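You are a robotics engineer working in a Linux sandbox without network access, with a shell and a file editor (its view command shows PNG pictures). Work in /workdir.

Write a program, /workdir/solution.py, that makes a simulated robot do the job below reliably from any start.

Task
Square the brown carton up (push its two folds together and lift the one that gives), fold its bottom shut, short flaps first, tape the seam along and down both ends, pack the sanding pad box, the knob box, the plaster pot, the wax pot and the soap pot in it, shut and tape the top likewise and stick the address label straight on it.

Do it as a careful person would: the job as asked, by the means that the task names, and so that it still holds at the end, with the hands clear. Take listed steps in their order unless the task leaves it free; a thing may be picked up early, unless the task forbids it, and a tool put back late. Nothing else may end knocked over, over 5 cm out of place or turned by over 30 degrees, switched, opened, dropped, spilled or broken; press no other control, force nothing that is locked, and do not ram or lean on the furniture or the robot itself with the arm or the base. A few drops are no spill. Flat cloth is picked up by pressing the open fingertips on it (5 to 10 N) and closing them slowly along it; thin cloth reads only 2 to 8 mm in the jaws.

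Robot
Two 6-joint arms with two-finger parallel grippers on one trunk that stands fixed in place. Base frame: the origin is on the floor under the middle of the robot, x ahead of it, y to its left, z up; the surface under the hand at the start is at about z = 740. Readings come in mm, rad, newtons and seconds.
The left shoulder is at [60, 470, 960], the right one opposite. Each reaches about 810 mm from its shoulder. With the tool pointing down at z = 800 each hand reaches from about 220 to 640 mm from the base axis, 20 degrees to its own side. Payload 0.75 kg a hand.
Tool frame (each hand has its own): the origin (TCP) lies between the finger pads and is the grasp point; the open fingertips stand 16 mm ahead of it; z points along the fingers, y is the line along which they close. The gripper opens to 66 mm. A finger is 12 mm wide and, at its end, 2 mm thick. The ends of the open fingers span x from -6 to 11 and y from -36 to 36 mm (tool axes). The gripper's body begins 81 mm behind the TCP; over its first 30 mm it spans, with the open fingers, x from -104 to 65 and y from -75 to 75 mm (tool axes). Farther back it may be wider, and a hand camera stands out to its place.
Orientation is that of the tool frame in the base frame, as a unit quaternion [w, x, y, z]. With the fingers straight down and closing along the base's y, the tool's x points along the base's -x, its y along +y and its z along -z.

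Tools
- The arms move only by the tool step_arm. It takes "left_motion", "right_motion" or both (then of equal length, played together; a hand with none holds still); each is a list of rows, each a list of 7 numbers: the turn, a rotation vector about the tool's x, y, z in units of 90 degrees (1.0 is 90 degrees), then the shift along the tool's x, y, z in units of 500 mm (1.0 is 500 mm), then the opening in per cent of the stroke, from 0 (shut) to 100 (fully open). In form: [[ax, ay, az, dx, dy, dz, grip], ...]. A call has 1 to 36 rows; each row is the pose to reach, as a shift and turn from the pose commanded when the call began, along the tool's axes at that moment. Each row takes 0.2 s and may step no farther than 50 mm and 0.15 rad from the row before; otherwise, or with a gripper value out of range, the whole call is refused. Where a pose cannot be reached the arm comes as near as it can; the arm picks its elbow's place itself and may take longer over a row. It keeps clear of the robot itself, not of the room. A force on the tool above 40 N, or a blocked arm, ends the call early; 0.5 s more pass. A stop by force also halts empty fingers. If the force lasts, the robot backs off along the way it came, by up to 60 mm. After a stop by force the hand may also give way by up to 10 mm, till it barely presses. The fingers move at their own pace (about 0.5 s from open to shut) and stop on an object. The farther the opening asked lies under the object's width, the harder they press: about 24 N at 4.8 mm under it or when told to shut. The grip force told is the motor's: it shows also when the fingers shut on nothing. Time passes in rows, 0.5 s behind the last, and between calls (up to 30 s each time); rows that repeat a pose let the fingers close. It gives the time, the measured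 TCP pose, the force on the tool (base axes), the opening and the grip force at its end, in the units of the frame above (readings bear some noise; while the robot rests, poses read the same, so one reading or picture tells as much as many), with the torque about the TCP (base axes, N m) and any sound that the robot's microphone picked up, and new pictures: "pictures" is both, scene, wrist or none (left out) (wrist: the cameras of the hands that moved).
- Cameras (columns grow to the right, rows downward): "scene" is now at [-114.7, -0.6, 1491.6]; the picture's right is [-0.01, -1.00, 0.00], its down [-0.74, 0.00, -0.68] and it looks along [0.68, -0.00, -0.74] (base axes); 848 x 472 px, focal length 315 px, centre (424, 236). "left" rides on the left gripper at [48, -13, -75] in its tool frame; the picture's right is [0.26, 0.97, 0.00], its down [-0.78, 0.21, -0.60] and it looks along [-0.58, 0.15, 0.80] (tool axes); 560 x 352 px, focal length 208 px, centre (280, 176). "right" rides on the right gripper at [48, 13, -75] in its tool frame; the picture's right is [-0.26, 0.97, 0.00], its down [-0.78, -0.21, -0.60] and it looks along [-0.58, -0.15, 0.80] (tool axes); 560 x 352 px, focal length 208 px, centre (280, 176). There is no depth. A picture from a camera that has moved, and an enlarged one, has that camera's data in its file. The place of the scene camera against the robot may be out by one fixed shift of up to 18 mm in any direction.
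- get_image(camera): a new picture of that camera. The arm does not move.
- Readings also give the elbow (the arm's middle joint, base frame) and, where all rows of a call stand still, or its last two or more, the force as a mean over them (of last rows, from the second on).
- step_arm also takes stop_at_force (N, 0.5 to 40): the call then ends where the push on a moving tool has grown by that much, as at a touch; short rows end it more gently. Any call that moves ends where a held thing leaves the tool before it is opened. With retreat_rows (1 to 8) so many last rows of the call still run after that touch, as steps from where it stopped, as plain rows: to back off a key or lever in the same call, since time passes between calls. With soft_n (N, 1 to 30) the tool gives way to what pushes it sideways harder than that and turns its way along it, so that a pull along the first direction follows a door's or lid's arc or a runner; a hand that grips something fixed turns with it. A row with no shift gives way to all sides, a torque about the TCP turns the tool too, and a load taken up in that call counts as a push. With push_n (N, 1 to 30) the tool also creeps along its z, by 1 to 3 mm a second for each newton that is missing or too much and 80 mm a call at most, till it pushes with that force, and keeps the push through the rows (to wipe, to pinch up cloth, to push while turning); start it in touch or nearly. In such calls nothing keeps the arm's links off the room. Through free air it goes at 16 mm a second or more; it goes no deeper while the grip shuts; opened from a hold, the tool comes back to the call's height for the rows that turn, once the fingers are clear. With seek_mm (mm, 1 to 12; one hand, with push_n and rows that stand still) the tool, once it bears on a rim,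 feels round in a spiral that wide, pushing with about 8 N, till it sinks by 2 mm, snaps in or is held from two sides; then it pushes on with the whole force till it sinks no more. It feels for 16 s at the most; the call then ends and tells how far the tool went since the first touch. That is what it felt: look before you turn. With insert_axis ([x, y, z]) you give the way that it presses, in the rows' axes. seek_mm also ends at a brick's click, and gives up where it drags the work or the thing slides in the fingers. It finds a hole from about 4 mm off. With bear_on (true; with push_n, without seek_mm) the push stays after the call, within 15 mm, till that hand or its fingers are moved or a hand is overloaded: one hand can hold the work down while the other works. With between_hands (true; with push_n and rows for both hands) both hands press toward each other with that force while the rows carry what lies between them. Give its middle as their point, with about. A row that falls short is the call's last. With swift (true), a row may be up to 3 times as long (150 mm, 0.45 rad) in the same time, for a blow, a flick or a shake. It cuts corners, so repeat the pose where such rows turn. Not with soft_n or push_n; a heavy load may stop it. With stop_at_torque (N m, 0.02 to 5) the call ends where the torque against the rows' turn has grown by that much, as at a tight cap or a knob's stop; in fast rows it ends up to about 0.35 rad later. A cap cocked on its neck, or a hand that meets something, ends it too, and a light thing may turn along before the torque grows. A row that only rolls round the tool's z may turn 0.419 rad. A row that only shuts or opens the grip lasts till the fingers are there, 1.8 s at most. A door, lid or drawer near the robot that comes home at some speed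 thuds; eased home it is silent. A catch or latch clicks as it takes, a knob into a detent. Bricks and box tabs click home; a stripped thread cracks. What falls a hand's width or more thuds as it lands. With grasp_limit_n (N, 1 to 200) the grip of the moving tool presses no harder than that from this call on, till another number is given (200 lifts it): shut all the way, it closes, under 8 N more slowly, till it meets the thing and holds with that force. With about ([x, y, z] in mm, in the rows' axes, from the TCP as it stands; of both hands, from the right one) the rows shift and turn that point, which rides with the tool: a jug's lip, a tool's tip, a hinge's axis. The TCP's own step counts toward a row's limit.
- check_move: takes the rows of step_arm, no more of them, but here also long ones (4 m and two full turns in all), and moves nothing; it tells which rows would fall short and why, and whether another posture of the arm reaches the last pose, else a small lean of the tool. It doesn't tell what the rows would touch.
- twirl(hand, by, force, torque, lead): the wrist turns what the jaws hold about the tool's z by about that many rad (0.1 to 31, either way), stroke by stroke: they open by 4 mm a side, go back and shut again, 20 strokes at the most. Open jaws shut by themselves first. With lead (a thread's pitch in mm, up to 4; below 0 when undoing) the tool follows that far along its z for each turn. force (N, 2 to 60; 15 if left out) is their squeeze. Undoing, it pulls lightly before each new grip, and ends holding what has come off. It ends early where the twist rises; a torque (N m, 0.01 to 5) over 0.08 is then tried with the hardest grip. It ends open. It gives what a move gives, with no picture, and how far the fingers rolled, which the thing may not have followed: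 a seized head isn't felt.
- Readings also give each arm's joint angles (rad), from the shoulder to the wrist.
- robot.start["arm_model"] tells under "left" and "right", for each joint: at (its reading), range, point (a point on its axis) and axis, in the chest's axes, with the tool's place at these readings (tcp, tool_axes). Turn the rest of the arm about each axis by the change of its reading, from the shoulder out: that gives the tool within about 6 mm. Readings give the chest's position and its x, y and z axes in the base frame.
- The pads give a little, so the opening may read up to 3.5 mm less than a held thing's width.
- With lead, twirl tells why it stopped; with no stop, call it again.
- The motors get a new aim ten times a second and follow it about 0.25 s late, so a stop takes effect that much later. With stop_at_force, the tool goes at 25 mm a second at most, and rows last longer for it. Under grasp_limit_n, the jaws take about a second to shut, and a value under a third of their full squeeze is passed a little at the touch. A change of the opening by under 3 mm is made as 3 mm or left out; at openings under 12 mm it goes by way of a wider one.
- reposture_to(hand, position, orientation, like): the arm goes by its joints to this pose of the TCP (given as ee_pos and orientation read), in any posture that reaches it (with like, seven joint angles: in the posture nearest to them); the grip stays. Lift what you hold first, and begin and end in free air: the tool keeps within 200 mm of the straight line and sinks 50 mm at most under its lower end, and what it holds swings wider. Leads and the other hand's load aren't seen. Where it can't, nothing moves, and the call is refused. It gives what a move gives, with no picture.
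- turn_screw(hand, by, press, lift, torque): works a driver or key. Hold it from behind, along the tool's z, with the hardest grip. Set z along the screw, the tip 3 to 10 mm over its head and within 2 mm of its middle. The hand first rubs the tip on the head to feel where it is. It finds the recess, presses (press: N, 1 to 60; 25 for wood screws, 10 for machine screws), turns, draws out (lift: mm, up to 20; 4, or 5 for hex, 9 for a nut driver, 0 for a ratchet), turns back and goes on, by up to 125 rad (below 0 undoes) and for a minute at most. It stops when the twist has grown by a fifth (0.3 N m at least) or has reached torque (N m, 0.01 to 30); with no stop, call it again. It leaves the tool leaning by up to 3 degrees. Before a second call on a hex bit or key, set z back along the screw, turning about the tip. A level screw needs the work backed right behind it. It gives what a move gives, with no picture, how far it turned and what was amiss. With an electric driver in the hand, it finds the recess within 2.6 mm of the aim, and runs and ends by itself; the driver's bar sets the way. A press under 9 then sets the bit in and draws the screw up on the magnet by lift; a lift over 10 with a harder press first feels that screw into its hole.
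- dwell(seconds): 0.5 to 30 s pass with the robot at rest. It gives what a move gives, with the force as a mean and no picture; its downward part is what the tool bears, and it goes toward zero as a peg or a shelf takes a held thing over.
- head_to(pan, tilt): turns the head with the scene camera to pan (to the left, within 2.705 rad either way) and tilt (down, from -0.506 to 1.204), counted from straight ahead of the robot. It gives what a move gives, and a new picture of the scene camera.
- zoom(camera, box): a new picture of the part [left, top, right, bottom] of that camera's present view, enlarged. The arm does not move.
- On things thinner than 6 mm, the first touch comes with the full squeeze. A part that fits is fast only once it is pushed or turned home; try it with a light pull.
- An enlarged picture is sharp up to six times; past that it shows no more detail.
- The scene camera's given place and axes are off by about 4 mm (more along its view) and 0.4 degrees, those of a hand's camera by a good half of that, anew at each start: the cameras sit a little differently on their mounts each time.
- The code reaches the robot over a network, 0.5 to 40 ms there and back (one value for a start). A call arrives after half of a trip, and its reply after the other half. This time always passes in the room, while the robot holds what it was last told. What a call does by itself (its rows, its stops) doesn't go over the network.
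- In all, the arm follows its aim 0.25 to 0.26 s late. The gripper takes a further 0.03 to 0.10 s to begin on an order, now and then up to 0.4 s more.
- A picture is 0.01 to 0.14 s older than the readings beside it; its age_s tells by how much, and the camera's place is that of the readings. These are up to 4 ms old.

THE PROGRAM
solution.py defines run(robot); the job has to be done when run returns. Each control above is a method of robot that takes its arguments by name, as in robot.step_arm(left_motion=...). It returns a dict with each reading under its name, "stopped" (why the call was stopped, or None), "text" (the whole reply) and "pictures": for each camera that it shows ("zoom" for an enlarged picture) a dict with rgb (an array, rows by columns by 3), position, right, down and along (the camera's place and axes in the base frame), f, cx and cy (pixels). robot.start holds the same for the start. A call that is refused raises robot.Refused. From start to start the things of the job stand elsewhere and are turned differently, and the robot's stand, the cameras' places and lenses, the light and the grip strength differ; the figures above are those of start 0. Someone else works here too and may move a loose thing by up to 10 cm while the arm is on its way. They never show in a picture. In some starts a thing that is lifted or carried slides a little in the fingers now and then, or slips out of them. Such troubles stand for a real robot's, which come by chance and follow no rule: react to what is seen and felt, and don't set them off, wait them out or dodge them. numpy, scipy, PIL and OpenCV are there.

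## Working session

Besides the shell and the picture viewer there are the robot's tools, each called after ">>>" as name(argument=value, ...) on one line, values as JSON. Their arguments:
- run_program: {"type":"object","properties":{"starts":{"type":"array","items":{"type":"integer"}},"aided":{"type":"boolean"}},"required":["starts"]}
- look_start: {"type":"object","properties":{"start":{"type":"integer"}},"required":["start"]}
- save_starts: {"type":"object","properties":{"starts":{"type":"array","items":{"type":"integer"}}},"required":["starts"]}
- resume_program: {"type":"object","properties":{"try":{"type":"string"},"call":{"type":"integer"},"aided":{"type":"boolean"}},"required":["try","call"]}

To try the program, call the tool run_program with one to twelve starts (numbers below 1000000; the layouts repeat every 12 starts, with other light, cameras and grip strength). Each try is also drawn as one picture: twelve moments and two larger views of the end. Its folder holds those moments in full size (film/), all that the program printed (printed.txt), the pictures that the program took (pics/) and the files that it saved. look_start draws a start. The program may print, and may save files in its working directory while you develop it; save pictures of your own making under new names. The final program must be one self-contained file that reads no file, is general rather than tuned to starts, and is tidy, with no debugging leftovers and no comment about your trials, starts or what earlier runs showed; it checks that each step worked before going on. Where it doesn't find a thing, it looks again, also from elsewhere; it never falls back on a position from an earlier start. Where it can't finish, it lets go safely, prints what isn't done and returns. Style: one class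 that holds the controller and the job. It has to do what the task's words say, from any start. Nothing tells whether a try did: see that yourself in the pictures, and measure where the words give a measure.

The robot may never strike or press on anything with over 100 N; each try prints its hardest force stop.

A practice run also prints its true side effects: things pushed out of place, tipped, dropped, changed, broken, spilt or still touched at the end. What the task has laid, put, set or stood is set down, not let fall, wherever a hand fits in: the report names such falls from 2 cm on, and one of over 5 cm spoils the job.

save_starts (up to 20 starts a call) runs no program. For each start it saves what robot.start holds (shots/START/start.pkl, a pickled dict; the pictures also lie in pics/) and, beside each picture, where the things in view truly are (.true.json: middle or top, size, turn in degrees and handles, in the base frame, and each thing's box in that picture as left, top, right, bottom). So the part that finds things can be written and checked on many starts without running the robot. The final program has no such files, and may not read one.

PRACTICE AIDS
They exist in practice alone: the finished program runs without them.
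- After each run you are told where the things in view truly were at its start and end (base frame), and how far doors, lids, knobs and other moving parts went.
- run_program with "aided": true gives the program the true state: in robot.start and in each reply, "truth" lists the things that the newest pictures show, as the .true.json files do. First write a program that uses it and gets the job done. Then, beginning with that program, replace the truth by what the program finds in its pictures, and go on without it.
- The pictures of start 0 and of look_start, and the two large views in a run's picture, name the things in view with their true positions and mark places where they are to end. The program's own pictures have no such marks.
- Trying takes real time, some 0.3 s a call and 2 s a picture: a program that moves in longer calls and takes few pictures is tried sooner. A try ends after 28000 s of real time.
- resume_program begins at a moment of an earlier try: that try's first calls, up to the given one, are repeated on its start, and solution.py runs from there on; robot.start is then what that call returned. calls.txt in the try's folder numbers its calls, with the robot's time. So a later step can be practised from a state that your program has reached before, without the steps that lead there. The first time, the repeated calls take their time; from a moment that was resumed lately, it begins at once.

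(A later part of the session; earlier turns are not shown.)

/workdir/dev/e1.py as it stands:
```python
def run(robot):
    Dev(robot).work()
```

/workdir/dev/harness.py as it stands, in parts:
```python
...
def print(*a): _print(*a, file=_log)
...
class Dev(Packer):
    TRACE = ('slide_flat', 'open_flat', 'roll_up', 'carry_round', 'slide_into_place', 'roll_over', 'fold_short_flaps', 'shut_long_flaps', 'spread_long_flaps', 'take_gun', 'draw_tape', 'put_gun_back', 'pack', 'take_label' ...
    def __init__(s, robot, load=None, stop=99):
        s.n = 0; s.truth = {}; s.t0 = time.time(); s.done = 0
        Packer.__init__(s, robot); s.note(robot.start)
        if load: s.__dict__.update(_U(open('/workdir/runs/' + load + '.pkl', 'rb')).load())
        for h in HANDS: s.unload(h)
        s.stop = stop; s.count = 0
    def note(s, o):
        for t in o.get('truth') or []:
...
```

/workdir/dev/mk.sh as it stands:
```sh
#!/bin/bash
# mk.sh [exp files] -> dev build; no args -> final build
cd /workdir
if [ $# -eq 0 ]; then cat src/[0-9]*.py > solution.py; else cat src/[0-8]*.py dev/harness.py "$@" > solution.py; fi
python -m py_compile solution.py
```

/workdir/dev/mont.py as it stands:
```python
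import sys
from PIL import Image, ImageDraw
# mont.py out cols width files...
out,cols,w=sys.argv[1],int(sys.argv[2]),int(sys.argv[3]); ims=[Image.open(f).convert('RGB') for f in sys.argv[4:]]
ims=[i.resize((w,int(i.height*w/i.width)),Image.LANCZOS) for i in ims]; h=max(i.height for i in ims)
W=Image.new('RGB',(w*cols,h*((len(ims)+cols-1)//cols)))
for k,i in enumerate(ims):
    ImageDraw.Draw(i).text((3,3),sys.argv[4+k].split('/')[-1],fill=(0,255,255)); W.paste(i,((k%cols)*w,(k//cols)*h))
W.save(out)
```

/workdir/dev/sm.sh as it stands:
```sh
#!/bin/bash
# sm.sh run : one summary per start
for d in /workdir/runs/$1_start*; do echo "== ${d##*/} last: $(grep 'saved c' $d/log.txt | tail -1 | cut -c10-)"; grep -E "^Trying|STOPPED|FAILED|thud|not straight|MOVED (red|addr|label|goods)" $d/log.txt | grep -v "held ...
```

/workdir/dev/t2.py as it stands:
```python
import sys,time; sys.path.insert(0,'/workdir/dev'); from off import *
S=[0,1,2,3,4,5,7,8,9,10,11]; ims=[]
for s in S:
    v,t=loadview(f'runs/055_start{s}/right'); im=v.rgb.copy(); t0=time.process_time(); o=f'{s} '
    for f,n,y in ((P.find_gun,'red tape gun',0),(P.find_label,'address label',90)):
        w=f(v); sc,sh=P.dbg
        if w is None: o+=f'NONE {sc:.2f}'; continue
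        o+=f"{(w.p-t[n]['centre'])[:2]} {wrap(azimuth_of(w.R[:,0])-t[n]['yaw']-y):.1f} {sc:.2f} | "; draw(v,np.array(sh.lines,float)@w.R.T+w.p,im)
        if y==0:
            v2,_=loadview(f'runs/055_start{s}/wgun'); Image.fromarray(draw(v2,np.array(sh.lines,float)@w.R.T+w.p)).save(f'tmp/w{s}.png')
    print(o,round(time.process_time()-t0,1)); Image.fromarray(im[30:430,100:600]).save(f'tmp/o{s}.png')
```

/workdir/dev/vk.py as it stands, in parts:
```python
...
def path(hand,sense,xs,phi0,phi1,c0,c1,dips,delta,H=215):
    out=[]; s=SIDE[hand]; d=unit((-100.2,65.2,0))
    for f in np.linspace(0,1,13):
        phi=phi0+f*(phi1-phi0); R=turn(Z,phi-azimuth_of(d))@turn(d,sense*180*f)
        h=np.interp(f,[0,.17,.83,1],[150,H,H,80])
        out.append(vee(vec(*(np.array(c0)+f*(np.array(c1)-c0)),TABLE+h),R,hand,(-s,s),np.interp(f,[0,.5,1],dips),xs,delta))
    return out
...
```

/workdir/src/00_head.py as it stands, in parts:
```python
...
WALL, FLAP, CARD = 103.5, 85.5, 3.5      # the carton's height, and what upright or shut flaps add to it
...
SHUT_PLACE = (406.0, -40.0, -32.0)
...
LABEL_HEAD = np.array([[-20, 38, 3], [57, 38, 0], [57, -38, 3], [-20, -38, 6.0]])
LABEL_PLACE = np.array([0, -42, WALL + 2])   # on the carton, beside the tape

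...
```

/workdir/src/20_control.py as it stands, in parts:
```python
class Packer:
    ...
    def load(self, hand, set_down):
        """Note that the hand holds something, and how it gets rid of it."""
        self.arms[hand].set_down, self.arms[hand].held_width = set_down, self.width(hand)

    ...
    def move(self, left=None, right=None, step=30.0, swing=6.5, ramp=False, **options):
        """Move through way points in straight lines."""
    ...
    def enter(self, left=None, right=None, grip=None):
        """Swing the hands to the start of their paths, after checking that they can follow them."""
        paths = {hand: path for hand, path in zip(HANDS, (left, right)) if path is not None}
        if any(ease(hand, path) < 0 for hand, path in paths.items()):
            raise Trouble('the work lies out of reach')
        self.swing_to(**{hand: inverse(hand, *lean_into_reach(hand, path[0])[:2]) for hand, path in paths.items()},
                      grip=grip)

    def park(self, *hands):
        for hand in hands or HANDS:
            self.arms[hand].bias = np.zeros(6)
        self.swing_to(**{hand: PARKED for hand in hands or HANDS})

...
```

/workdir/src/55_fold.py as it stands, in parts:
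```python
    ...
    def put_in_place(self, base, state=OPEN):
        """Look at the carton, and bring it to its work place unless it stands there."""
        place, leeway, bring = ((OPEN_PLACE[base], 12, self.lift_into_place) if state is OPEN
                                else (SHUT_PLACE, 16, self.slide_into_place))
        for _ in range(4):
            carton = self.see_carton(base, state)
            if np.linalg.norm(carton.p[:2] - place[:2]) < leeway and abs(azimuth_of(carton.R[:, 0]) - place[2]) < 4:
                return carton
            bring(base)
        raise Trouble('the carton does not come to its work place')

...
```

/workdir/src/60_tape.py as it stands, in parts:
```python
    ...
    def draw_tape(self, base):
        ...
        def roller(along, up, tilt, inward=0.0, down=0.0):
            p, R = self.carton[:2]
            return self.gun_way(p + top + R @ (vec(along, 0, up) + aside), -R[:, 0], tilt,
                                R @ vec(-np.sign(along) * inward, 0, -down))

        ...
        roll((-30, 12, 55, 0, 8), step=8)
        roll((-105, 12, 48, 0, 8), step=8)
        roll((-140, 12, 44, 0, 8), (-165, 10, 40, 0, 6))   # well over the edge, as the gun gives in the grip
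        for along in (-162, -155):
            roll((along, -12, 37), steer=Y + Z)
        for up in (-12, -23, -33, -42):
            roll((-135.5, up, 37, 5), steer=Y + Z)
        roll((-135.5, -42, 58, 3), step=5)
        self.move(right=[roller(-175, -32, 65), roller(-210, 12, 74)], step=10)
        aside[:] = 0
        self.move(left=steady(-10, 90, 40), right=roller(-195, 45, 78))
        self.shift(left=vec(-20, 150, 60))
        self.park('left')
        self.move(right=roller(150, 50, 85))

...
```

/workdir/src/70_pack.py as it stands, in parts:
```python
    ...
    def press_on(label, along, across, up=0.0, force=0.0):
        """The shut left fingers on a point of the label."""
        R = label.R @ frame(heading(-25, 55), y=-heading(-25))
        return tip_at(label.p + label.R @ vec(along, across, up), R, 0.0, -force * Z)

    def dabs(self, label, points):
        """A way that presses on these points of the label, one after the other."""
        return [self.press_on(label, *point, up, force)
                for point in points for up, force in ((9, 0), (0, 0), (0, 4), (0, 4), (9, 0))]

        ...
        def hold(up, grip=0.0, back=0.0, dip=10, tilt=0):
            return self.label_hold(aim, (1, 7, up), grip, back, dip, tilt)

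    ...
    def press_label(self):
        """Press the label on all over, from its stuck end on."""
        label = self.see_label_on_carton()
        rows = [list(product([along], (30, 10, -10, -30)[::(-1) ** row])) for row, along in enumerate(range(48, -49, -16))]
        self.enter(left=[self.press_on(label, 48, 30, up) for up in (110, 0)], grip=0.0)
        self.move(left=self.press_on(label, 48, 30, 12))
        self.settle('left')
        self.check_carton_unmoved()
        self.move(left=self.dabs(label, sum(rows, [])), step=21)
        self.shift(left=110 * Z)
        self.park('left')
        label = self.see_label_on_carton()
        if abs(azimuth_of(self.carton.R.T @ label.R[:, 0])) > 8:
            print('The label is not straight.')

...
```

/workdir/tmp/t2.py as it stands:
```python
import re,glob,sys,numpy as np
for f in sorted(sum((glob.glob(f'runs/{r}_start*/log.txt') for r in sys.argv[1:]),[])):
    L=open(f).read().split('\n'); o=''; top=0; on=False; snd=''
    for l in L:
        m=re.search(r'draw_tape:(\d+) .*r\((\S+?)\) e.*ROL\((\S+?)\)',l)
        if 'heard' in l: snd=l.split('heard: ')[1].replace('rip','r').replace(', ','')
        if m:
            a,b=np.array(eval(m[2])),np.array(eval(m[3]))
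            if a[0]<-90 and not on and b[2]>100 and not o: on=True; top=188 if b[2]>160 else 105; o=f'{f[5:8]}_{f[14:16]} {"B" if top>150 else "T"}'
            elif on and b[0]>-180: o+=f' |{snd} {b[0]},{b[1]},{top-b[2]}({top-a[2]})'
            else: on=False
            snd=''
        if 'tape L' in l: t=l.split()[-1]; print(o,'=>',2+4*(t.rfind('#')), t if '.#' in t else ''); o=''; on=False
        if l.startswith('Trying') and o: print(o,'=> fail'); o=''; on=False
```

```bash
cd /workdir; cat > tmp/ed2.py <<'E'
import sys; sys.path.insert(0,'dev'); from ed import *
S("""        self.move(right=hold(13, 20.0, 28, 16), step=5)
        self.move(right=[hold(50, 20.0, 28, 22), hold(120, 20.0, 28, 22)])
        self.park('right')
        self.move(left=[self.press_on(place, 5, 5, up) for up in (9, 110)], step=20)
        self.park('left')
""","""        self.move(right=hold(13, 20.0, 28, 14), step=5)
        self.move(left=[self.press_on(place, 5, 5, 9), self.press_on(place, 5, 60, 110)], step=20)
        self.park('left')
        self.move(right=hold(120, 20.0, 28, 20))
        self.park('right')
""")
S("self.enter(right=[roller(190, 30, 85), roller(150, -52, 85)])","self.enter(right=[roller(150, 50, 85), roller(150, -52, 85)])\n        self.move(right=roller(175, 25, 85))")
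E
python tmp/ed2.py; python - <<'E'
import json,glob
for s in range(12):
    for f in glob.glob(f'/workdir/shots/{s}/pics/*scene*.true.json'):
        for t in json.load(open(f)) if isinstance(json.load(open(f)),list) else json.load(open(f)).get('things',[]):
            if 'leaf' in t['name'] or 'sheet' in t['name'] or 'guide' in t['name']: print(s,{k:v for k,v in t.items() if k!='box'})
E
for pl in "406.0, -40.0, -32.0" "390.0, -40.0, -36.0" "422.0, -40.0, -28.0" "406.0, -56.0, -28.0" "406.0, -24.0, -36.0" "390.0, -40.0, -28.0"; do sed -i "s/^SHUT_PLACE = .*/SHUT_PLACE = ($pl)/" src/00_head.py; echo "=== $pl"; python dev/dry.py 6 2>&1 | grep -v "tom up\|ad box\|feeder" | cut -c1-150 | head -14; done;  sed -i "s/^SHUT_PLACE = .*/SHUT_PLACE = (406.0, -40.0, -32.0)/" src/00_head.py
```

```text
=== 406.0, -40.0, -32.0
6    goal [436.  92.] -90 t 861 calls 311
bottom shut_long_flaps:1208 HANDS 6:14
he top shut_long_flaps:1208 HANDS 6:14
he top draw_tape:1298 right leaflet swing 6:17
carton lay_label:1521 right deck 6:22
carton lay_label:1525 right deck 6:11
=== 390.0, -40.0, -36.0
6    goal [436.  92.] -90 t 843 calls 303
bottom shut_long_flaps:1208 HANDS 6:14
he top shut_long_flaps:1208 HANDS 6:14
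he top draw_tape:1332 right deck 6:19
carton lay_label:1521 right deck 6:22
carton lay_label:1525 right deck 6:11
carton lay_label:1538 right deck 6:22
carton lay_label:1539 right deck 6:0
carton lay_label:1542 right deck 6:19
=== 422.0, -40.0, -28.0
6    goal [436.  92.] -90 t 862 calls 311
bottom shut_long_flaps:1208 HANDS 6:14
bottom draw_tape:1298 right leaflet swing 6:4
bottom put_gun_back:1265 right leaflet swing 6:18
he top shut_long_flaps:1208 HANDS 6:14
he top draw_tape:1298 right leaflet swing 6:1
he top draw_tape:1299 right leaflet 6:4
he top draw_tape:1303 right leaflet 6:4
he top put_gun_back:1265 right leaflet swing 6:7
carton lay_label:1525 right deck 6:15
=== 406.0, -56.0, -28.0
6    goal [436.  92.] -90 t 862 calls 311
bottom shut_long_flaps:1208 HANDS 6:14
he top shut_long_flaps:1208 HANDS 6:14
he top draw_tape:1298 right leaflet swing 6:13
he top draw_tape:1332 right deck 6:21
carton lay_label:1525 right deck 6:11
=== 406.0, -24.0, -36.0
6    goal [436.  92.] -90 t 841 calls 303
bottom shut_long_flaps:1208 HANDS 6:14
he top shut_long_flaps:1208 HANDS 6:14
carton lay_label:1521 right deck 6:22
carton lay_label:1525 right deck 6:11
carton lay_label:1538 right deck 6:22
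carton lay_label:1539 right deck 6:9
=== 390.0, -40.0, -28.0
6    goal [436.  92.] -90 t 862 calls 311
bottom shut_long_flaps:1208 HANDS 6:14
he top shut_long_flaps:1208 HANDS 6:14
he top draw_tape:1332 right deck 6:8
carton lay_label:1521 right deck 6:22
carton lay_label:1525 right deck 6:11
carton lay_label:1539 right deck 6:17
```

```bash
cd /workdir; ls shots | tr '\n' ' '; python - <<'E'
import json,glob
f=sorted(glob.glob('/workdir/shots/*/pics/*scene*.true.json'))
d=json.load(open(f[0])); d=d if isinstance(d,list) else d[list(d)[0]]
print([t['name'] for t in d])
E
python dev/mont.py tmp/m.png 3 560 $(for s in 1 2 4 6 9 10; do ls shots/$s/pics/*scene.png; done)
```

```text
0 1 10 11 2 3 4 5 6 7 8 9 Traceback (most recent call last):
  File "<stdin>", line 4, in <module>
TypeError: 'float' object is not iterable
```

View /workdir/tmp/m.png

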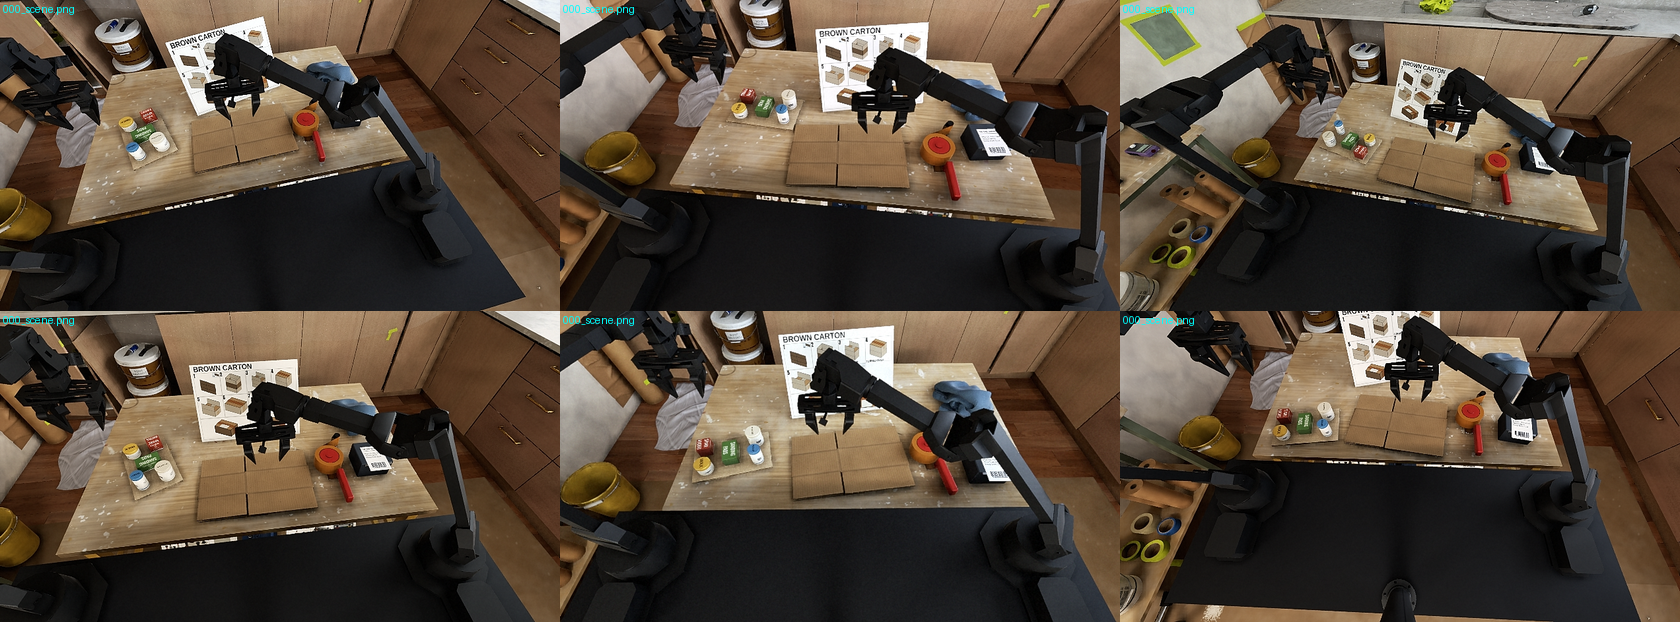

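```bash
cd /workdir; cat > tmp/ed3.py <<'E'
import sys; sys.path.insert(0,'dev'); from ed import *
S("SHUT_PLACE = (406.0, -40.0, -32.0)","SHUT_PLACE = (408.0, -40.0, -32.0)")
S("(SHUT_PLACE, 16, self","(SHUT_PLACE, 15, self")
S("LABEL_PLACE = np.array([0, -42, WALL + 2])   # on the carton, beside the tape","LABEL_PLACE = np.array([10, -42, WALL + 2])   # on the near long flap")
S("roller(-175, -32, 65), roller(-210, 12, 74)","roller(-175, -32, 65), roller(-200, 16, 74)")
S("right=roller(-195, 45, 78))","right=roller(-190, 45, 78))")
S("""        rows = [list(product([along], (30, 10, -10, -30)[::(-1) ** row])) for row, along in enumerate(range(48, -49, -16))]
""","""        points = [(48 - 16 * row, across * (-1) ** row) for row in range(7) for across in (30, 10, -10, -30)]
""")
S("self.dabs(label, sum(rows, []))","self.dabs(label, points)")
sub('dev/harness.py',"TRACE = ('slide_flat', 'open_flat', 'roll_up', 'carry_round', 'slide_into_place', 'roll_over', 'fold_short_flaps', 'shut_long_flaps', 'spread_long_flaps', 'take_gun', 'draw_tape', 'put_gun_back', 'pack', 'take_label', ","TRACE = ('fold_short_flaps', 'shut_long_flaps', 'draw_tape', 'pack', ")
E
python tmp/ed3.py; python dev/dry.py 6 2>&1 | cut -c1-150 | head -14; awk 'length>120{print FILENAME": "FNR}' src/*.py; dev/mk.sh dev/e1.py
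```

```text
6    goal [436.  92.] -90 t 861 calls 311
tom up roll_up:992 left deck 6:20
tom up roll_up:992 right deck 6:20
tom up take_short_flaps:971 left deck 6:20
tom up take_short_flaps:971 right deck 6:20
bottom shut_long_flaps:1208 HANDS 6:14
bottom take_gun:1235 right feeder 6:3
bottom put_gun_back:1273 right feeder 6:4
ad box pack:1439 left soap pot 6:-1
he top shut_long_flaps:1208 HANDS 6:14
he top take_gun:1235 right feeder 6:3
he top draw_tape:1298 right leaflet swing 6:16
he top put_gun_back:1273 right feeder 6:4
carton lay_label:1521 right deck 6:22
```

>>> run_program(starts=[29,31,34,35,36,38,39,42,40,44], aided=true)

```text
start 29: the program ran to its end; ended at 1571 s after 986 calls; force stops 0; side effects: none; picture: runs/073_start29/film.png
truly, at the start (base frame, mm): brown carton middle [469.0, 129.0, 742.0], turned -104.0 degrees; sanding pad box middle [463.0, 427.0, 766.0], turned 1.0 degrees; brown carton inside top [426.0, 140.0, 828.0], turned -104.0 degrees; knob box middle [420.0, 338.0, 769.0], turned 1.0 degrees; plaster pot middle [419.0, 516.0, 780.0], turned 1.0 degrees; wax pot middle [506.0, 340.0, 769.0], turned 1.0 degrees; soap pot middle [506.0, 518.0, 783.0], turned 1.0 degrees; address label middle [358.0, -443.0, 815.0], turned -93.0 degrees; brown carton back bottom flap middle [337.0, -13.0, 752.0], turned to 0.0 degrees (shut 90.0, open 0.0); brown carton back wall middle [429.0, -36.0, 752.0], turned to 178.0 degrees (shut 90.0, open 0.0); brown carton back top flap middle [520.0, -58.0, 752.0], turned to 0.0 degrees (shut 90.0, open 0.0); brown carton front bottom flap middle [378.0, 152.0, 742.0], turned to 0.0 degrees (shut 90.0, open 0.0); brown carton left bottom flap middle [391.0, 185.0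, 749.0], turned to 0.0 degrees (shut 90.0, open 0.0); brown carton left wall middle [478.0, 163.0, 749.0], turned to 2.0 degrees (shut 90.0, open 0.0); goods board middle [463.0, 427.0, 744.0], turned 1.0 degrees; brown carton front top flap middle [561.0, 107.0, 742.0], turned to 0.0 degrees (shut 90.0, open 0.0)
truly, at the end (base frame, mm): brown carton middle [453.0, 33.0, 792.0], turned -34.0 degrees; soap pot middle [372.0, -63.0, 777.0], turned -11.0 degrees; address label middle [390.0, -73.0, 845.0], turned -124.0 degrees; label feeder middle [384.0, -445.0, 777.0], turned -93.0 degrees; goods board middle [463.0, 427.0, 744.0], turned 1.0 degrees
truly, parts that move: brown carton back bottom flap turns from 90 (shut) to 0 (open) degrees: 0 at the start, -7.2 to 90.3 on the way, 90 at the end; brown carton back wall turns from 90 (shut) to 0 (open) degrees: 178 at the start, 45 to 178 on the way, 88.3 at the end; brown carton back top flap turns from 90 (shut) to 0 (open) degrees: 0 at the start, -9.5 to 90.3 on the way, 90 at the end; brown carton front bottom flap turns from 90 (shut) to 0 (open) degrees: 0 at the start, -8 to 90.3 on the way, 90 at the end; brown carton left bottom flap turns from 90 (shut) to 0 (open) degrees: 0 at the start, -1.5 to 106.5 on the way, 89.7 at the end; brown carton left wall turns from 90 (shut) to 0 (open) degrees: 2 at the start, 2 to 135 on the way, 91.7 at the end; brown carton front top flap turns from 90 (shut) to 0 (open) degrees: 0 at the start, -10.4 to 90.3 on the way, 90 at the end; brown carton left top flap turns from 90 (shut) to 0 (open) degrees: 0 at the start, -0.6 to 106.4 on the way, 89.8 at the end

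start 31: the program ran to its end; ended at 1177 s after 726 calls; force stops 0; side effects: none; picture: runs/073_start31/film.png
truly, at the start (base frame, mm): sanding pad box middle [400.0, 382.0, 766.0], turned -179.0 degrees; brown carton inside top [429.0, 80.0, 828.0], turned -107.0 degrees; knob box middle [443.0, 471.0, 769.0], turned -179.0 degrees; plaster pot middle [443.0, 293.0, 780.0], turned -179.0 degrees; wax pot middle [357.0, 470.0, 769.0], turned -179.0 degrees; soap pot middle [356.0, 292.0, 783.0], turned -179.0 degrees; address label middle [447.0, -448.0, 815.0], turned -84.0 degrees; brown carton back bottom flap middle [332.0, -68.0, 752.0], turned to 0.0 degrees (shut 90.0, open 0.0); brown carton back wall middle [421.0, -96.0, 752.0], turned to 178.0 degrees (shut 90.0, open 0.0); brown carton front bottom flap middle [381.0, 94.0, 742.0], turned to 0.0 degrees (shut 90.0, open 0.0); brown carton back top flap middle [511.0, -123.0, 752.0], turned to 0.0 degrees (shut 90.0, open 0.0); brown carton left bottom flap middle [395.0, 127.0, 749.0], turned to 0.0 degrees (shut 90.0, open 0.0); brown carton left wall middle [481.0, 100.0, 749.0], turned to 2.0 degrees (shut 90.0, open 0.0); goods board middle [400.0, 382.0, 744.0], turned -179.0 degrees; brown carton front top flap middle [561.0, 39.0, 742.0], turned to 0.0 degrees (shut 90.0, open 0.0); red tape gun middle [422.0, -298.0, 769.0], turned 0.0 degrees
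truly, at the end (base frame, mm): brown carton middle [456.0, 40.0, 792.0], turned -31.0 degrees; soap pot middle [381.0, -64.0, 777.0], turned 41.0 degrees; address label middle [393.0, -75.0, 845.0], turned -122.0 degrees; label feeder middle [473.0, -445.0, 777.0], turned -84.0 degrees; goods board middle [400.0, 382.0, 744.0], turned -179.0 degrees; red tape gun middle [424.0, -301.0, 769.0], turned -3.0 degrees
truly, parts that move: brown carton back bottom flap turns from 90 (shut) to 0 (open) degrees: 0 at the start, -7.8 to 90.3 on the way, 90 at the end; brown carton back wall turns from 90 (shut) to 0 (open) degrees: 178 at the start, 45 to 178 on the way, 89.9 at the end; brown carton front bottom flap turns from 90 (shut) to 0 (open) degrees: 0 at the start, -7.5 to 90.3 on the way, 90 at the end; brown carton back top flap turns from 90 (shut) to 0 (open) degrees: 0 at the start, -10.4 to 90.3 on the way, 89.9 at the end; brown carton left bottom flap turns from 90 (shut) to 0 (open) degrees: 0 at the start, -1.1 to 107.1 on the way, 89.7 at the end; brown carton left wall turns from 90 (shut) to 0 (open) degrees: 2 at the start, 2 to 135 on the way, 90.1 at the end; brown carton front top flap turns from 90 (shut) to 0 (open) degrees: 0 at the start, -6.4 to 90.3 on the way, 90 at the end; brown carton left top flap turns from 90 (shut) to 0 (open) degrees: 0 at the start, -0.8 to 101.4 on the way, 89.7 at the end

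start 34: the program ran to its end; ended at 1262 s after 762 calls; force stops 0; side effects: none; picture: runs/073_start34/film.png
truly, at the start (base frame, mm): brown carton middle [435.0, 114.0, 742.0], turned -97.0 degrees; sanding pad box middle [390.0, 419.0, 766.0], turned -172.0 degrees; brown carton inside top [391.0, 120.0, 828.0], turned -97.0 degrees; knob box middle [422.0, 512.0, 769.0], turned -172.0 degrees; plaster pot middle [444.0, 335.0, 780.0], turned -172.0 degrees; wax pot middle [337.0, 500.0, 769.0], turned -172.0 degrees; soap pot middle [358.0, 323.0, 783.0], turned -172.0 degrees; address label middle [370.0, -449.0, 815.0], turned -99.0 degrees; brown carton back bottom flap middle [320.0, -42.0, 752.0], turned to 0.0 degrees (shut 90.0, open 0.0); brown carton back wall middle [413.0, -54.0, 752.0], turned to 178.0 degrees (shut 90.0, open 0.0); brown carton front bottom flap middle [342.0, 127.0, 742.0], turned to 0.0 degrees (shut 90.0, open 0.0); brown carton left bottom flap middle [350.0, 161.0, 749.0], turned to 0.0 degrees (shut 90.0, open 0.0); goods board middle [390.0, 419.0, 744.0], turned -172.0 degrees; brown carton left wall middle [440.0, 149.0, 749.0], turned to 2.0 degrees (shut 90.0, open 0.0); brown carton back top flap middle [506.0, -66.0, 752.0], turned to 0.0 degrees (shut 90.0, open 0.0); brown carton front top flap middle [528.0, 102.0, 742.0], turned to 0.0 degrees (shut 90.0, open 0.0)
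truly, at the end (base frame, mm): brown carton middle [461.0, 39.0, 792.0], turned -32.0 degrees; soap pot middle [386.0, -59.0, 777.0], turned -137.0 degrees; address label middle [401.0, -68.0, 845.0], turned -121.0 degrees; label feeder middle [395.0, -453.0, 777.0], turned -99.0 degrees; goods board middle [390.0, 419.0, 744.0], turned -172.0 degrees; red tape gun middle [422.0, -279.0, 769.0], turned -5.0 degrees
truly, parts that move: brown carton back bottom flap turns from 90 (shut) to 0 (open) degrees: 0 at the start, -8.3 to 90.3 on the way, 90 at the end; brown carton back wall turns from 90 (shut) to 0 (open) degrees: 178 at the start, 45 to 178 on the way, 89.1 at the end; brown carton front bottom flap turns from 90 (shut) to 0 (open) degrees: 0 at the start, -7.9 to 90.3 on the way, 90 at the end; brown carton left bottom flap turns from 90 (shut) to 0 (open) degrees: 0 at the start, -1.3 to 107 on the way, 89.7 at the end; brown carton left wall turns from 90 (shut) to 0 (open) degrees: 2 at the start, 2 to 135 on the way, 90.9 at the end; brown carton back top flap turns from 90 (shut) to 0 (open) degrees: 0 at the start, -10.1 to 90.3 on the way, 90 at the end; brown carton front top flap turns from 90 (shut) to 0 (open) degrees: 0 at the start, -13.6 to 90.3 on the way, 90 at the end; brown carton left top flap turns from 90 (shut) to 0 (open) degrees: 0 at the start, -1.3 to 103.6 on the way, 89.7 at the end

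start 35: the simulator could not run this start; take another

start 36: the program ran to its end; ended at 1193 s after 760 calls; force stops 1, the hardest at 40 N; side effects: none; picture: runs/073_start36/film.png
truly, at the start (base frame, mm): brown carton middle [427.0, 73.0, 742.0], turned -74.0 degrees; sanding pad box middle [494.0, 369.0, 766.0], turned 124.0 degrees; brown carton inside top [384.0, 61.0, 828.0], turned -74.0 degrees; knob box middle [591.0, 381.0, 769.0], turned 124.0 degrees; plaster pot middle [442.0, 284.0, 780.0], turned 124.0 degrees; wax pot middle [543.0, 453.0, 769.0], turned 124.0 degrees; soap pot middle [394.0, 357.0, 783.0], turned 124.0 degrees; address label middle [449.0, -447.0, 815.0], turned -85.0 degrees; brown carton front bottom flap middle [337.0, 47.0, 742.0], turned to 0.0 degrees (shut 90.0, open 0.0); brown carton left bottom flap middle [331.0, 82.0, 749.0], turned to 0.0 degrees (shut 90.0, open 0.0); brown carton back bottom flap middle [383.0, -116.0, 752.0], turned to 0.0 degrees (shut 90.0, open 0.0); goods board middle [494.0, 369.0, 744.0], turned 124.0 degrees; brown carton left wall middle [418.0, 106.0, 749.0], turned to 2.0 degrees (shut 90.0, open 0.0); brown carton back wall middle [473.0, -91.0, 752.0], turned to 178.0 degrees (shut 90.0, open 0.0); brown carton front top flap middle [518.0, 98.0, 742.0], turned to 0.0 degrees (shut 90.0, open 0.0); brown carton left top flap middle [504.0, 131.0, 749.0], turned to 0.0 degrees (shut 90.0, open 0.0)
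truly, at the end (base frame, mm): soap pot middle [391.0, -70.0, 777.0], turned -6.0 degrees; address label middle [403.0, -82.0, 845.0], turned -122.0 degrees; label feeder middle [475.0, -445.0, 777.0], turned -85.0 degrees; goods board middle [494.0, 369.0, 744.0], turned 123.0 degrees
truly, parts that move: brown carton front bottom flap turns from 90 (shut) to 0 (open) degrees: 0 at the start, -8.1 to 90.3 on the way, 90 at the end; brown carton left bottom flap turns from 90 (shut) to 0 (open) degrees: 0 at the start, -1.3 to 107 on the way, 89.7 at the end; brown carton back bottom flap turns from 90 (shut) to 0 (open) degrees: 0 at the start, -7 to 90.3 on the way, 90 at the end; brown carton left wall turns from 90 (shut) to 0 (open) degrees: 2 at the start, 2 to 135 on the way, 87.8 at the end; brown carton back wall turns from 90 (shut) to 0 (open) degrees: 178 at the start, 45 to 178 on the way, 92.2 at the end; brown carton front top flap turns from 90 (shut) to 0 (open) degrees: 0 at the start, -16 to 90.3 on the way, 90 at the end; brown carton left top flap turns from 90 (shut) to 0 (open) degrees: 0 at the start, -0.6 to 105.8 on the way, 89.7 at the end; brown carton back top flap turns from 90 (shut) to 0 (open) degrees: 0 at the start, -10.7 to 90.3 on the way, 90 at the end

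start 38: the program ran to its end; ended at 1167 s after 723 calls; force stops 0; side effects: none; picture: runs/073_start38/film.png
truly, at the start (base frame, mm): brown carton middle [419.0, 116.0, 742.0], turned -86.0 degrees; sanding pad box middle [608.0, 378.0, 766.0], turned 176.0 degrees; brown carton inside top [374.0, 112.0, 828.0], turned -86.0 degrees; knob box middle [659.0, 462.0, 769.0], turned 176.0 degrees; plaster pot middle [644.0, 285.0, 780.0], turned 176.0 degrees; wax pot middle [573.0, 468.0, 769.0], turned 176.0 degrees; soap pot middle [557.0, 291.0, 783.0], turned 176.0 degrees; address label middle [473.0, -455.0, 815.0], turned -82.0 degrees; brown carton back bottom flap middle [338.0, -61.0, 752.0], turned to 0.0 degrees (shut 90.0, open 0.0); brown carton back wall middle [431.0, -54.0, 752.0], turned to 178.0 degrees (shut 90.0, open 0.0); brown carton front bottom flap middle [325.0, 109.0, 742.0], turned to 0.0 degrees (shut 90.0, open 0.0); brown carton left bottom flap middle [326.0, 144.0, 749.0], turned to 0.0 degrees (shut 90.0, open 0.0); brown carton back top flap middle [525.0, -47.0, 752.0], turned to 0.0 degrees (shut 90.0, open 0.0); brown carton left wall middle [416.0, 151.0, 749.0], turned to 2.0 degrees (shut 90.0, open 0.0); brown carton front top flap middle [512.0, 123.0, 742.0], turned to 0.0 degrees (shut 90.0, open 0.0); brown carton left top flap middle [506.0, 157.0, 749.0], turned to 0.0 degrees (shut 90.0, open 0.0)
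truly, at the end (base frame, mm): brown carton middle [459.0, 40.0, 792.0], turned -31.0 degrees; soap pot middle [387.0, -66.0, 777.0], turned 76.0 degrees; address label middle [399.0, -72.0, 845.0], turned -121.0 degrees; label feeder middle [498.0, -452.0, 777.0], turned -82.0 degrees; red tape gun middle [419.0, -292.0, 769.0], turned 1.0 degrees
truly, parts that move: brown carton back bottom flap turns from 90 (shut) to 0 (open) degrees: 0 at the start, -9 to 90.3 on the way, 90 at the end; brown carton back wall turns from 90 (shut) to 0 (open) degrees: 178 at the start, 45 to 178 on the way, 89.7 at the end; brown carton front bottom flap turns from 90 (shut) to 0 (open) degrees: 0 at the start, -8.7 to 90.3 on the way, 90 at the end; brown carton left bottom flap turns from 90 (shut) to 0 (open) degrees: 0 at the start, -0.1 to 107.4 on the way, 89.7 at the end; brown carton back top flap turns from 90 (shut) to 0 (open) degrees: 0 at the start, -10.8 to 90.3 on the way, 89.9 at the end; brown carton left wall turns from 90 (shut) to 0 (open) degrees: 2 at the start, 2 to 135 on the way, 90.3 at the end; brown carton front top flap turns from 90 (shut) to 0 (open) degrees: 0 at the start, -6.7 to 90.3 on the way, 90 at the end; brown carton left top flap turns from 90 (shut) to 0 (open) degrees: 0 at the start, -1.1 to 102.2 on the way, 89.7 at the end

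start 39: the program ran to its end; ended at 1730 s after 1084 calls; force stops 0; side effects: none; picture: runs/073_start39/film.png
truly, at the start (base frame, mm): brown carton middle [434.0, 100.0, 742.0], turned -78.0 degrees; sanding pad box middle [501.0, 393.0, 766.0], turned -116.0 degrees; brown carton inside top [390.0, 91.0, 828.0], turned -78.0 degrees; knob box middle [441.0, 471.0, 769.0], turned -116.0 degrees; plaster pot middle [600.0, 391.0, 780.0], turned -116.0 degrees; wax pot middle [403.0, 393.0, 769.0], turned -116.0 degrees; soap pot middle [562.0, 313.0, 783.0], turned -116.0 degrees; address label middle [471.0, -442.0, 815.0], turned -92.0 degrees; brown carton front bottom flap middle [342.0, 80.0, 742.0], turned to 0.0 degrees (shut 90.0, open 0.0); brown carton left bottom flap middle [338.0, 115.0, 749.0], turned to 0.0 degrees (shut 90.0, open 0.0); brown carton back bottom flap middle [378.0, -86.0, 752.0], turned to 0.0 degrees (shut 90.0, open 0.0); goods board middle [501.0, 393.0, 744.0], turned -116.0 degrees; brown carton left wall middle [426.0, 134.0, 749.0], turned to 2.0 degrees (shut 90.0, open 0.0); brown carton back wall middle [470.0, -66.0, 752.0], turned to 178.0 degrees (shut 90.0, open 0.0); brown carton left top flap middle [514.0, 153.0, 749.0], turned to 0.0 degrees (shut 90.0, open 0.0); brown carton front top flap middle [525.0, 120.0, 742.0], turned to 0.0 degrees (shut 90.0, open 0.0)
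truly, at the end (base frame, mm): soap pot middle [380.0, -63.0, 777.0], turned 128.0 degrees; address label middle [395.0, -70.0, 845.0], turned -123.0 degrees; label feeder middle [497.0, -443.0, 777.0], turned -92.0 degrees; goods board middle [501.0, 393.0, 744.0], turned -116.0 degrees; red tape gun middle [440.0, -282.0, 769.0], turned -10.0 degrees
truly, parts that move: brown carton front bottom flap turns from 90 (shut) to 0 (open) degrees: 0 at the start, -8.8 to 90.3 on the way, 90 at the end; brown carton left bottom flap turns from 90 (shut) to 0 (open) degrees: 0 at the start, -2.2 to 107.1 on the way, 89.7 at the end; brown carton back bottom flap turns from 90 (shut) to 0 (open) degrees: 0 at the start, -8.6 to 90.3 on the way, 90 at the end; brown carton left wall turns from 90 (shut) to 0 (open) degrees: 2 at the start, 2 to 135 on the way, 90.5 at the end; brown carton back wall turns from 90 (shut) to 0 (open) degrees: 178 at the start, 45 to 178 on the way, 89.5 at the end; brown carton left top flap turns from 90 (shut) to 0 (open) degrees: 0 at the start, -1.3 to 102.5 on the way, 89.8 at the end; brown carton front top flap turns from 90 (shut) to 0 (open) degrees: 0 at the start, -7.7 to 90.3 on the way, 90.1 at the end; brown carton back top flap turns from 90 (shut) to 0 (open) degrees: 0 at the start, -11.2 to 90.3 on the way, 90 at the end

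start 42: the program ran to its end; ended at 1202 s after 761 calls; force stops 0; side effects: none; picture: runs/073_start42/film.png
truly, at the start (base frame, mm): brown carton middle [435.0, 80.0, 742.0], turned -90.0 degrees; sanding pad box middle [567.0, 392.0, 766.0], turned 114.0 degrees; brown carton inside top [390.0, 80.0, 828.0], turned -90.0 degrees; knob box middle [665.0, 388.0, 769.0], turned 114.0 degrees; plaster pot middle [502.0, 317.0, 780.0], turned 114.0 degrees; wax pot middle [630.0, 466.0, 769.0], turned 114.0 degrees; soap pot middle [467.0, 396.0, 783.0], turned 114.0 degrees; address label middle [439.0, -445.0, 815.0], turned -90.0 degrees; brown carton back bottom flap middle [341.0, -90.0, 752.0], turned to 0.0 degrees (shut 90.0, open 0.0); brown carton back wall middle [435.0, -90.0, 752.0], turned to 178.0 degrees (shut 90.0, open 0.0); brown carton front bottom flap middle [341.0, 80.0, 742.0], turned to 0.0 degrees (shut 90.0, open 0.0); brown carton left bottom flap middle [345.0, 115.0, 749.0], turned to 0.0 degrees (shut 90.0, open 0.0); brown carton left wall middle [435.0, 115.0, 749.0], turned to 2.0 degrees (shut 90.0, open 0.0); brown carton back top flap middle [529.0, -90.0, 752.0], turned to 0.0 degrees (shut 90.0, open 0.0); brown carton front top flap middle [529.0, 80.0, 742.0], turned to 0.0 degrees (shut 90.0, open 0.0); brown carton left top flap middle [525.0, 115.0, 749.0], turned to 0.0 degrees (shut 90.0, open 0.0)
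truly, at the end (base frame, mm): brown carton middle [456.0, 39.0, 792.0], turned -30.0 degrees; soap pot middle [387.0, -71.0, 777.0], turned -15.0 degrees; address label middle [401.0, -68.0, 845.0], turned -119.0 degrees; label feeder middle [465.0, -445.0, 777.0], turned -90.0 degrees; red tape gun middle [444.0, -303.0, 769.0], turned -3.0 degrees
truly, parts that move: brown carton back bottom flap turns from 90 (shut) to 0 (open) degrees: 0 at the start, -7.5 to 90.3 on the way, 90 at the end; brown carton back wall turns from 90 (shut) to 0 (open) degrees: 178 at the start, 45 to 178 on the way, 88.1 at the end; brown carton front bottom flap turns from 90 (shut) to 0 (open) degrees: 0 at the start, -8.7 to 90.3 on the way, 90 at the end; brown carton left bottom flap turns from 90 (shut) to 0 (open) degrees: 0 at the start, -0.7 to 106.9 on the way, 89.7 at the end; brown carton left wall turns from 90 (shut) to 0 (open) degrees: 2 at the start, 2 to 135 on the way, 91.9 at the end; brown carton back top flap turns from 90 (shut) to 0 (open) degrees: 0 at the start, -9.3 to 90.3 on the way, 89.7 at the end; brown carton front top flap turns from 90 (shut) to 0 (open) degrees: 0 at the start, -6.8 to 90.3 on the way, 90 at the end; brown carton left top flap turns from 90 (shut) to 0 (open) degrees: 0 at the start, -0.4 to 107.3 on the way, 89.7 at the end

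start 40: the program ran to its end; ended at 384 s after 197 calls; force stops 1, the hardest at 40 N; side effects: none; picture: runs/073_start40/film.png
truly, at the start (base frame, mm): brown carton middle [429.0, 63.0, 742.0], turned -96.0 degrees; sanding pad box middle [489.0, 376.0, 766.0], turned -14.0 degrees; brown carton inside top [384.0, 68.0, 828.0], turned -96.0 degrees; knob box middle [425.0, 301.0, 769.0], turned -14.0 degrees; plaster pot middle [469.0, 473.0, 780.0], turned -14.0 degrees; wax pot middle [508.0, 280.0, 769.0], turned -14.0 degrees; soap pot middle [554.0, 452.0, 783.0], turned -14.0 degrees; address label middle [494.0, -502.0, 815.0], turned -94.0 degrees; brown carton back bottom flap middle [316.0, -95.0, 752.0], turned to 0.0 degrees (shut 90.0, open 0.0); brown carton back wall middle [410.0, -105.0, 752.0], turned to 178.0 degrees (shut 90.0, open 0.0); goods board middle [489.0, 376.0, 744.0], turned -14.0 degrees; brown carton front bottom flap middle [335.0, 74.0, 742.0], turned to 0.0 degrees (shut 90.0, open 0.0); brown carton back top flap middle [503.0, -116.0, 752.0], turned to 0.0 degrees (shut 90.0, open 0.0); brown carton left bottom flap middle [343.0, 108.0, 749.0], turned to 0.0 degrees (shut 90.0, open 0.0); brown carton left wall middle [432.0, 98.0, 749.0], turned to 2.0 degrees (shut 90.0, open 0.0); brown carton front top flap middle [522.0, 53.0, 742.0], turned to 0.0 degrees (shut 90.0, open 0.0)
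truly, at the end (base frame, mm): brown carton middle [415.0, -83.0, 876.0], turned -17.0 degrees; sanding pad box middle [489.0, 376.0, 766.0], turned -14.0 degrees; brown carton inside top [441.0, 0.0, 921.0], turned -17.0 degrees; knob box middle [425.0, 301.0, 769.0], turned -14.0 degrees; plaster pot middle [469.0, 473.0, 780.0], turned -14.0 degrees; wax pot middle [508.0, 280.0, 769.0], turned -14.0 degrees; soap pot middle [554.0, 452.0, 783.0], turned -14.0 degrees; address label middle [494.0, -502.0, 815.0], turned -94.0 degrees; label feeder middle [520.0, -504.0, 777.0], turned -94.0 degrees; red tape gun middle [430.0, -326.0, 769.0], turned 0.0 degrees; goods board middle [489.0, 376.0, 744.0], turned -14.0 degrees
truly, parts that move: brown carton back bottom flap turns from 90 (shut) to 0 (open) degrees: 0 at the start, -7.2 to 8.1 on the way, 1.5 at the end; brown carton back wall turns from 90 (shut) to 0 (open) degrees: 178 at the start, 45 to 178 on the way, 91.8 at the end; brown carton front bottom flap turns from 90 (shut) to 0 (open) degrees: 0 at the start, -7.3 to 66.1 on the way, 36.3 at the end; brown carton back top flap turns from 90 (shut) to 0 (open) degrees: 0 at the start, 0 to 0.7 on the way, 0.5 at the end; brown carton left bottom flap turns from 90 (shut) to 0 (open) degrees: 0 at the start, -0.9 to 107.2 on the way, 88.2 at the end; brown carton left wall turns from 90 (shut) to 0 (open) degrees: 2 at the start, 2 to 135 on the way, 88.2 at the end; brown carton front top flap turns from 90 (shut) to 0 (open) degrees: 0 at the start, -3.6 to 4.6 on the way, -1.9 at the end; brown carton left top flap turns from 90 (shut) to 0 (open) degrees: 0 at the start, -0.1 to 0 on the way, -0.1 at the end

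start 44: the program ran to its end; ended at 1151 s after 703 calls; force stops 0; side effects: none; picture: runs/073_start44/film.png
truly, at the start (base frame, mm): brown carton middle [464.0, 107.0, 742.0], turned -82.0 degrees; sanding pad box middle [569.0, 364.0, 766.0], turned 84.0 degrees; brown carton inside top [420.0, 101.0, 828.0], turned -82.0 degrees; knob box middle [652.0, 312.0, 769.0], turned 84.0 degrees; plaster pot middle [475.0, 332.0, 780.0], turned 84.0 degrees; wax pot middle [661.0, 397.0, 769.0], turned 84.0 degrees; soap pot middle [484.0, 418.0, 783.0], turned 84.0 degrees; address label middle [406.0, -450.0, 815.0], turned -83.0 degrees; brown carton back bottom flap middle [396.0, -75.0, 752.0], turned to 0.0 degrees (shut 90.0, open 0.0); brown carton front bottom flap middle [371.0, 94.0, 742.0], turned to 0.0 degrees (shut 90.0, open 0.0); brown carton left bottom flap middle [370.0, 129.0, 749.0], turned to 0.0 degrees (shut 90.0, open 0.0); brown carton back wall middle [488.0, -61.0, 752.0], turned to 178.0 degrees (shut 90.0, open 0.0); brown carton left wall middle [459.0, 142.0, 749.0], turned to 2.0 degrees (shut 90.0, open 0.0); goods board middle [569.0, 364.0, 744.0], turned 84.0 degrees; brown carton back top flap middle [581.0, -48.0, 752.0], turned to 0.0 degrees (shut 90.0, open 0.0); brown carton front top flap middle [557.0, 121.0, 742.0], turned to 0.0 degrees (shut 90.0, open 0.0)
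truly, at the end (base frame, mm): brown carton middle [453.0, 35.0, 792.0], turned -30.0 degrees; soap pot middle [377.0, -69.0, 777.0], turned -43.0 degrees; address label middle [395.0, -81.0, 845.0], turned -121.0 degrees; label feeder middle [432.0, -447.0, 777.0], turned -83.0 degrees; red tape gun middle [441.0, -285.0, 769.0], turned 2.0 degrees
truly, parts that move: brown carton back bottom flap turns from 90 (shut) to 0 (open) degrees: 0 at the start, -7.4 to 90.3 on the way, 90 at the end; brown carton front bottom flap turns from 90 (shut) to 0 (open) degrees: 0 at the start, -8.2 to 90.3 on the way, 90 at the end; brown carton left bottom flap turns from 90 (shut) to 0 (open) degrees: 0 at the start, -0.7 to 107.2 on the way, 89.7 at the end; brown carton back wall turns from 90 (shut) to 0 (open) degrees: 178 at the start, 45 to 178 on the way, 89.7 at the end; brown carton left wall turns from 90 (shut) to 0 (open) degrees: 2 at the start, 2 to 135 on the way, 90.3 at the end; brown carton back top flap turns from 90 (shut) to 0 (open) degrees: 0 at the start, -11 to 90.3 on the way, 90 at the end; brown carton front top flap turns from 90 (shut) to 0 (open) degrees: 0 at the start, -6.8 to 90.3 on the way, 90 at the end; brown carton left top flap turns from 90 (shut) to 0 (open) degrees: 0 at the start, -1.6 to 106.1 on the way, 89.7 at the end
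```

```bash
cd /workdir; dev/sm.sh 073 8; python tmp/t2.py 073 | cut -c1-200
```

```text
== 073_start29 last: c15 at call 986 t 1570.6 wall 4240
Trying to shut and tape the bottom: tape is missing on the left end.
Trying to shut and tape the bottom: tape is missing on the left end.
== 073_start31 last: c15 at call 726 t 1176.5 wall 3256
Trying to pack the wax pot: the wax pot is not between the fingers.
== 073_start34 last: c15 at call 762 t 1261.8 wall 3615
== 073_start35 last: c13 at call 647 t 1040.5 wall 2818
== 073_start36 last: c15 at call 760 t 1191.9 wall 3279
   [355] STOPPED stopped in row 1 (left hand): the force on the tool passed its limit at 40 N (the readings are from after the sto
Trying to pack the knob box: stopped in row 1 (left hand): the force on the tool passed its limit at 40 N (the readings are from a
Trying to pack the knob box: the knob box is not between the fingers.
== 073_start38 last: c15 at call 723 t 1166.1 wall 3201
== 073_start39 last: c15 at call 1084 t 1729.2 wall 4853
Trying to shut and tape the bottom: tape is missing on the left end.
Trying to pack the knob box: the knob box is no longer where it was seen.
Trying to shut and tape the top: tape is missing on the left end.
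Trying to shut and tape the top: tape is missing on the left end.
== 073_start40 last: c4 at call 140 t 273.0 wall 709
   [156] STOPPED stopped in row 19 (right hand): the force on the tool passed its limit at 40 N (the readings are from after the s
Trying to shut and tape the bottom: stopped in row 19 (right hand): the force on the tool passed its limit at 40 N (the readings a
Trying to shut and tape the bottom: the work lies out of reach.
Trying to shut and tape the bottom: the work lies out of reach.
Trying to shut and tape the bottom: the work lies out of reach.
Trying to shut and tape the bottom: the work lies out of reach.
== FAILED shut and tape the bottom
== 073_start42 last: c15 at call 761 t 1201.0 wall 3163
Trying to pack the wax pot: the wax pot is not between the fingers.
== 073_start44 last: c15 at call 703 t 1150.1 wall 3096
073_29 B => 30 
073_29 B |r -175,-8,7(3) | -156,5,-1(-3) | -154,0,18(14) |r -140,-14,26(3) | -141,-22,45(20) | -142,-23,56(30) | -142,-24,63(36) |snap -157,-23,61(45) => 30 
073_29 B => 50 
073_29 T |r -174,0,17(7) | -157,14,16(6) | -149,5,23(14) |r -136,-6,34(5) |r -137,-9,46(17) |snapr -137,-12,58(28) |r -136,-13,67(39) | -156,-14,66(44) => 66 
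073_31 B => 54 
073_31 T |r -174,0,13(7) | -156,12,8(3) | -150,7,17(12) |r -139,-4,29(4) | -138,-8,41(17) |r -138,-10,53(28) |snapr -138,-11,66(41) |rsnap -154,-14,63(47) => 66 
073_34 B | -177,0,7(5) | -159,9,-2(-3) | -153,1,12(10) |r -133,-1,23(8) | -133,0,30(15) |r -134,1,50(33) | -133,-1,59(42) |snap -140,-1,55(46) => 58 
073_34 T | -169,-3,8(5) | -153,13,3(1) | -149,8,16(13) |r -137,2,24(4) | -135,1,33(15) |r -136,-2,54(34) |snapr -135,-4,59(39) |rsnap -143,-7,58(46) => 66 
073_35 B | -173,2,0(-3) | -153,8,-1(-5) | -151,8,15(10) |r -129,2,16(1) |r -129,-1,36(19) |r -129,-2,45(29) | -130,-1,54(37) |snap -133,-6,53(42) => 62 
073_35 T | -167,-2,6(3) | -156,15,3(-1) | -148,4,17(13) |r -132,1,20(5) |r -132,-3,34(16) |r -131,-5,48(30) |snapr -132,-7,60(42) |rsnap -141,-10,57(46) => 66 
073_36 B | -174,-8,4(2) | -156,7,1(-1) | -149,-1,8(5) |r -133,-5,31(9) |r -134,-12,43(20) | -133,-12,53(30) | -133,-13,66(42) |snap -144,-12,56(42) => 58 
073_36 T |r -172,-7,13(11) | -156,11,7(5) | -148,4,15(15) |r -131,-1,26(6) | -131,-4,35(15) |r -131,-7,51(30) | -131,-7,62(41) |snap -144,-12,59(46) => 66 
073_38 B | -175,2,-1(-1) | -156,12,-4(-5) | -153,7,15(14) |r -133,6,15(2) |r -133,1,32(18) |r -135,1,47(31) | -134,-1,56(40) |snap -139,-3,54(45) => 54 
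073_38 T | -176,0,3(3) | -161,15,-1(-3) | -158,7,15(13) |r -140,3,19(4) |r -141,-1,36(20) | -143,0,44(27) |rsnapr -140,0,57(40) |snap -151,-7,56(47) => 66 
073_39 B => -2 
073_39 B => 50 
073_39 T => 66 ..........#######
073_39 T => 66 ..........#######
073_39 T => 66 
073_42 B => 54 
073_42 T | -177,-6,9(7) | -162,12,7(5) | -151,0,15(14) |r -136,2,15(3) |r -134,0,32(19) |r -135,0,44(29) |snapr -133,-1,53(40) |snap -141,-3,55(47) => 66 .################
073_44 B | -173,-5,3(3) | -156,6,1(1) | -150,-1,11(12) |r -132,1,17(2) |r -132,-1,34(19) |r -132,0,47(31) | -131,-1,53(37) |snap -141,-8,54(44) => 50 
073_44 T | -172,-3,0(0) | -155,12,-4(-5) | -146,-2,15(14) |r -132,6,22(6) | -133,6,35(18) |r -131,4,46(30) | -131,4,52(37) |snaprsnap -141,0,55(46) => 66 
```

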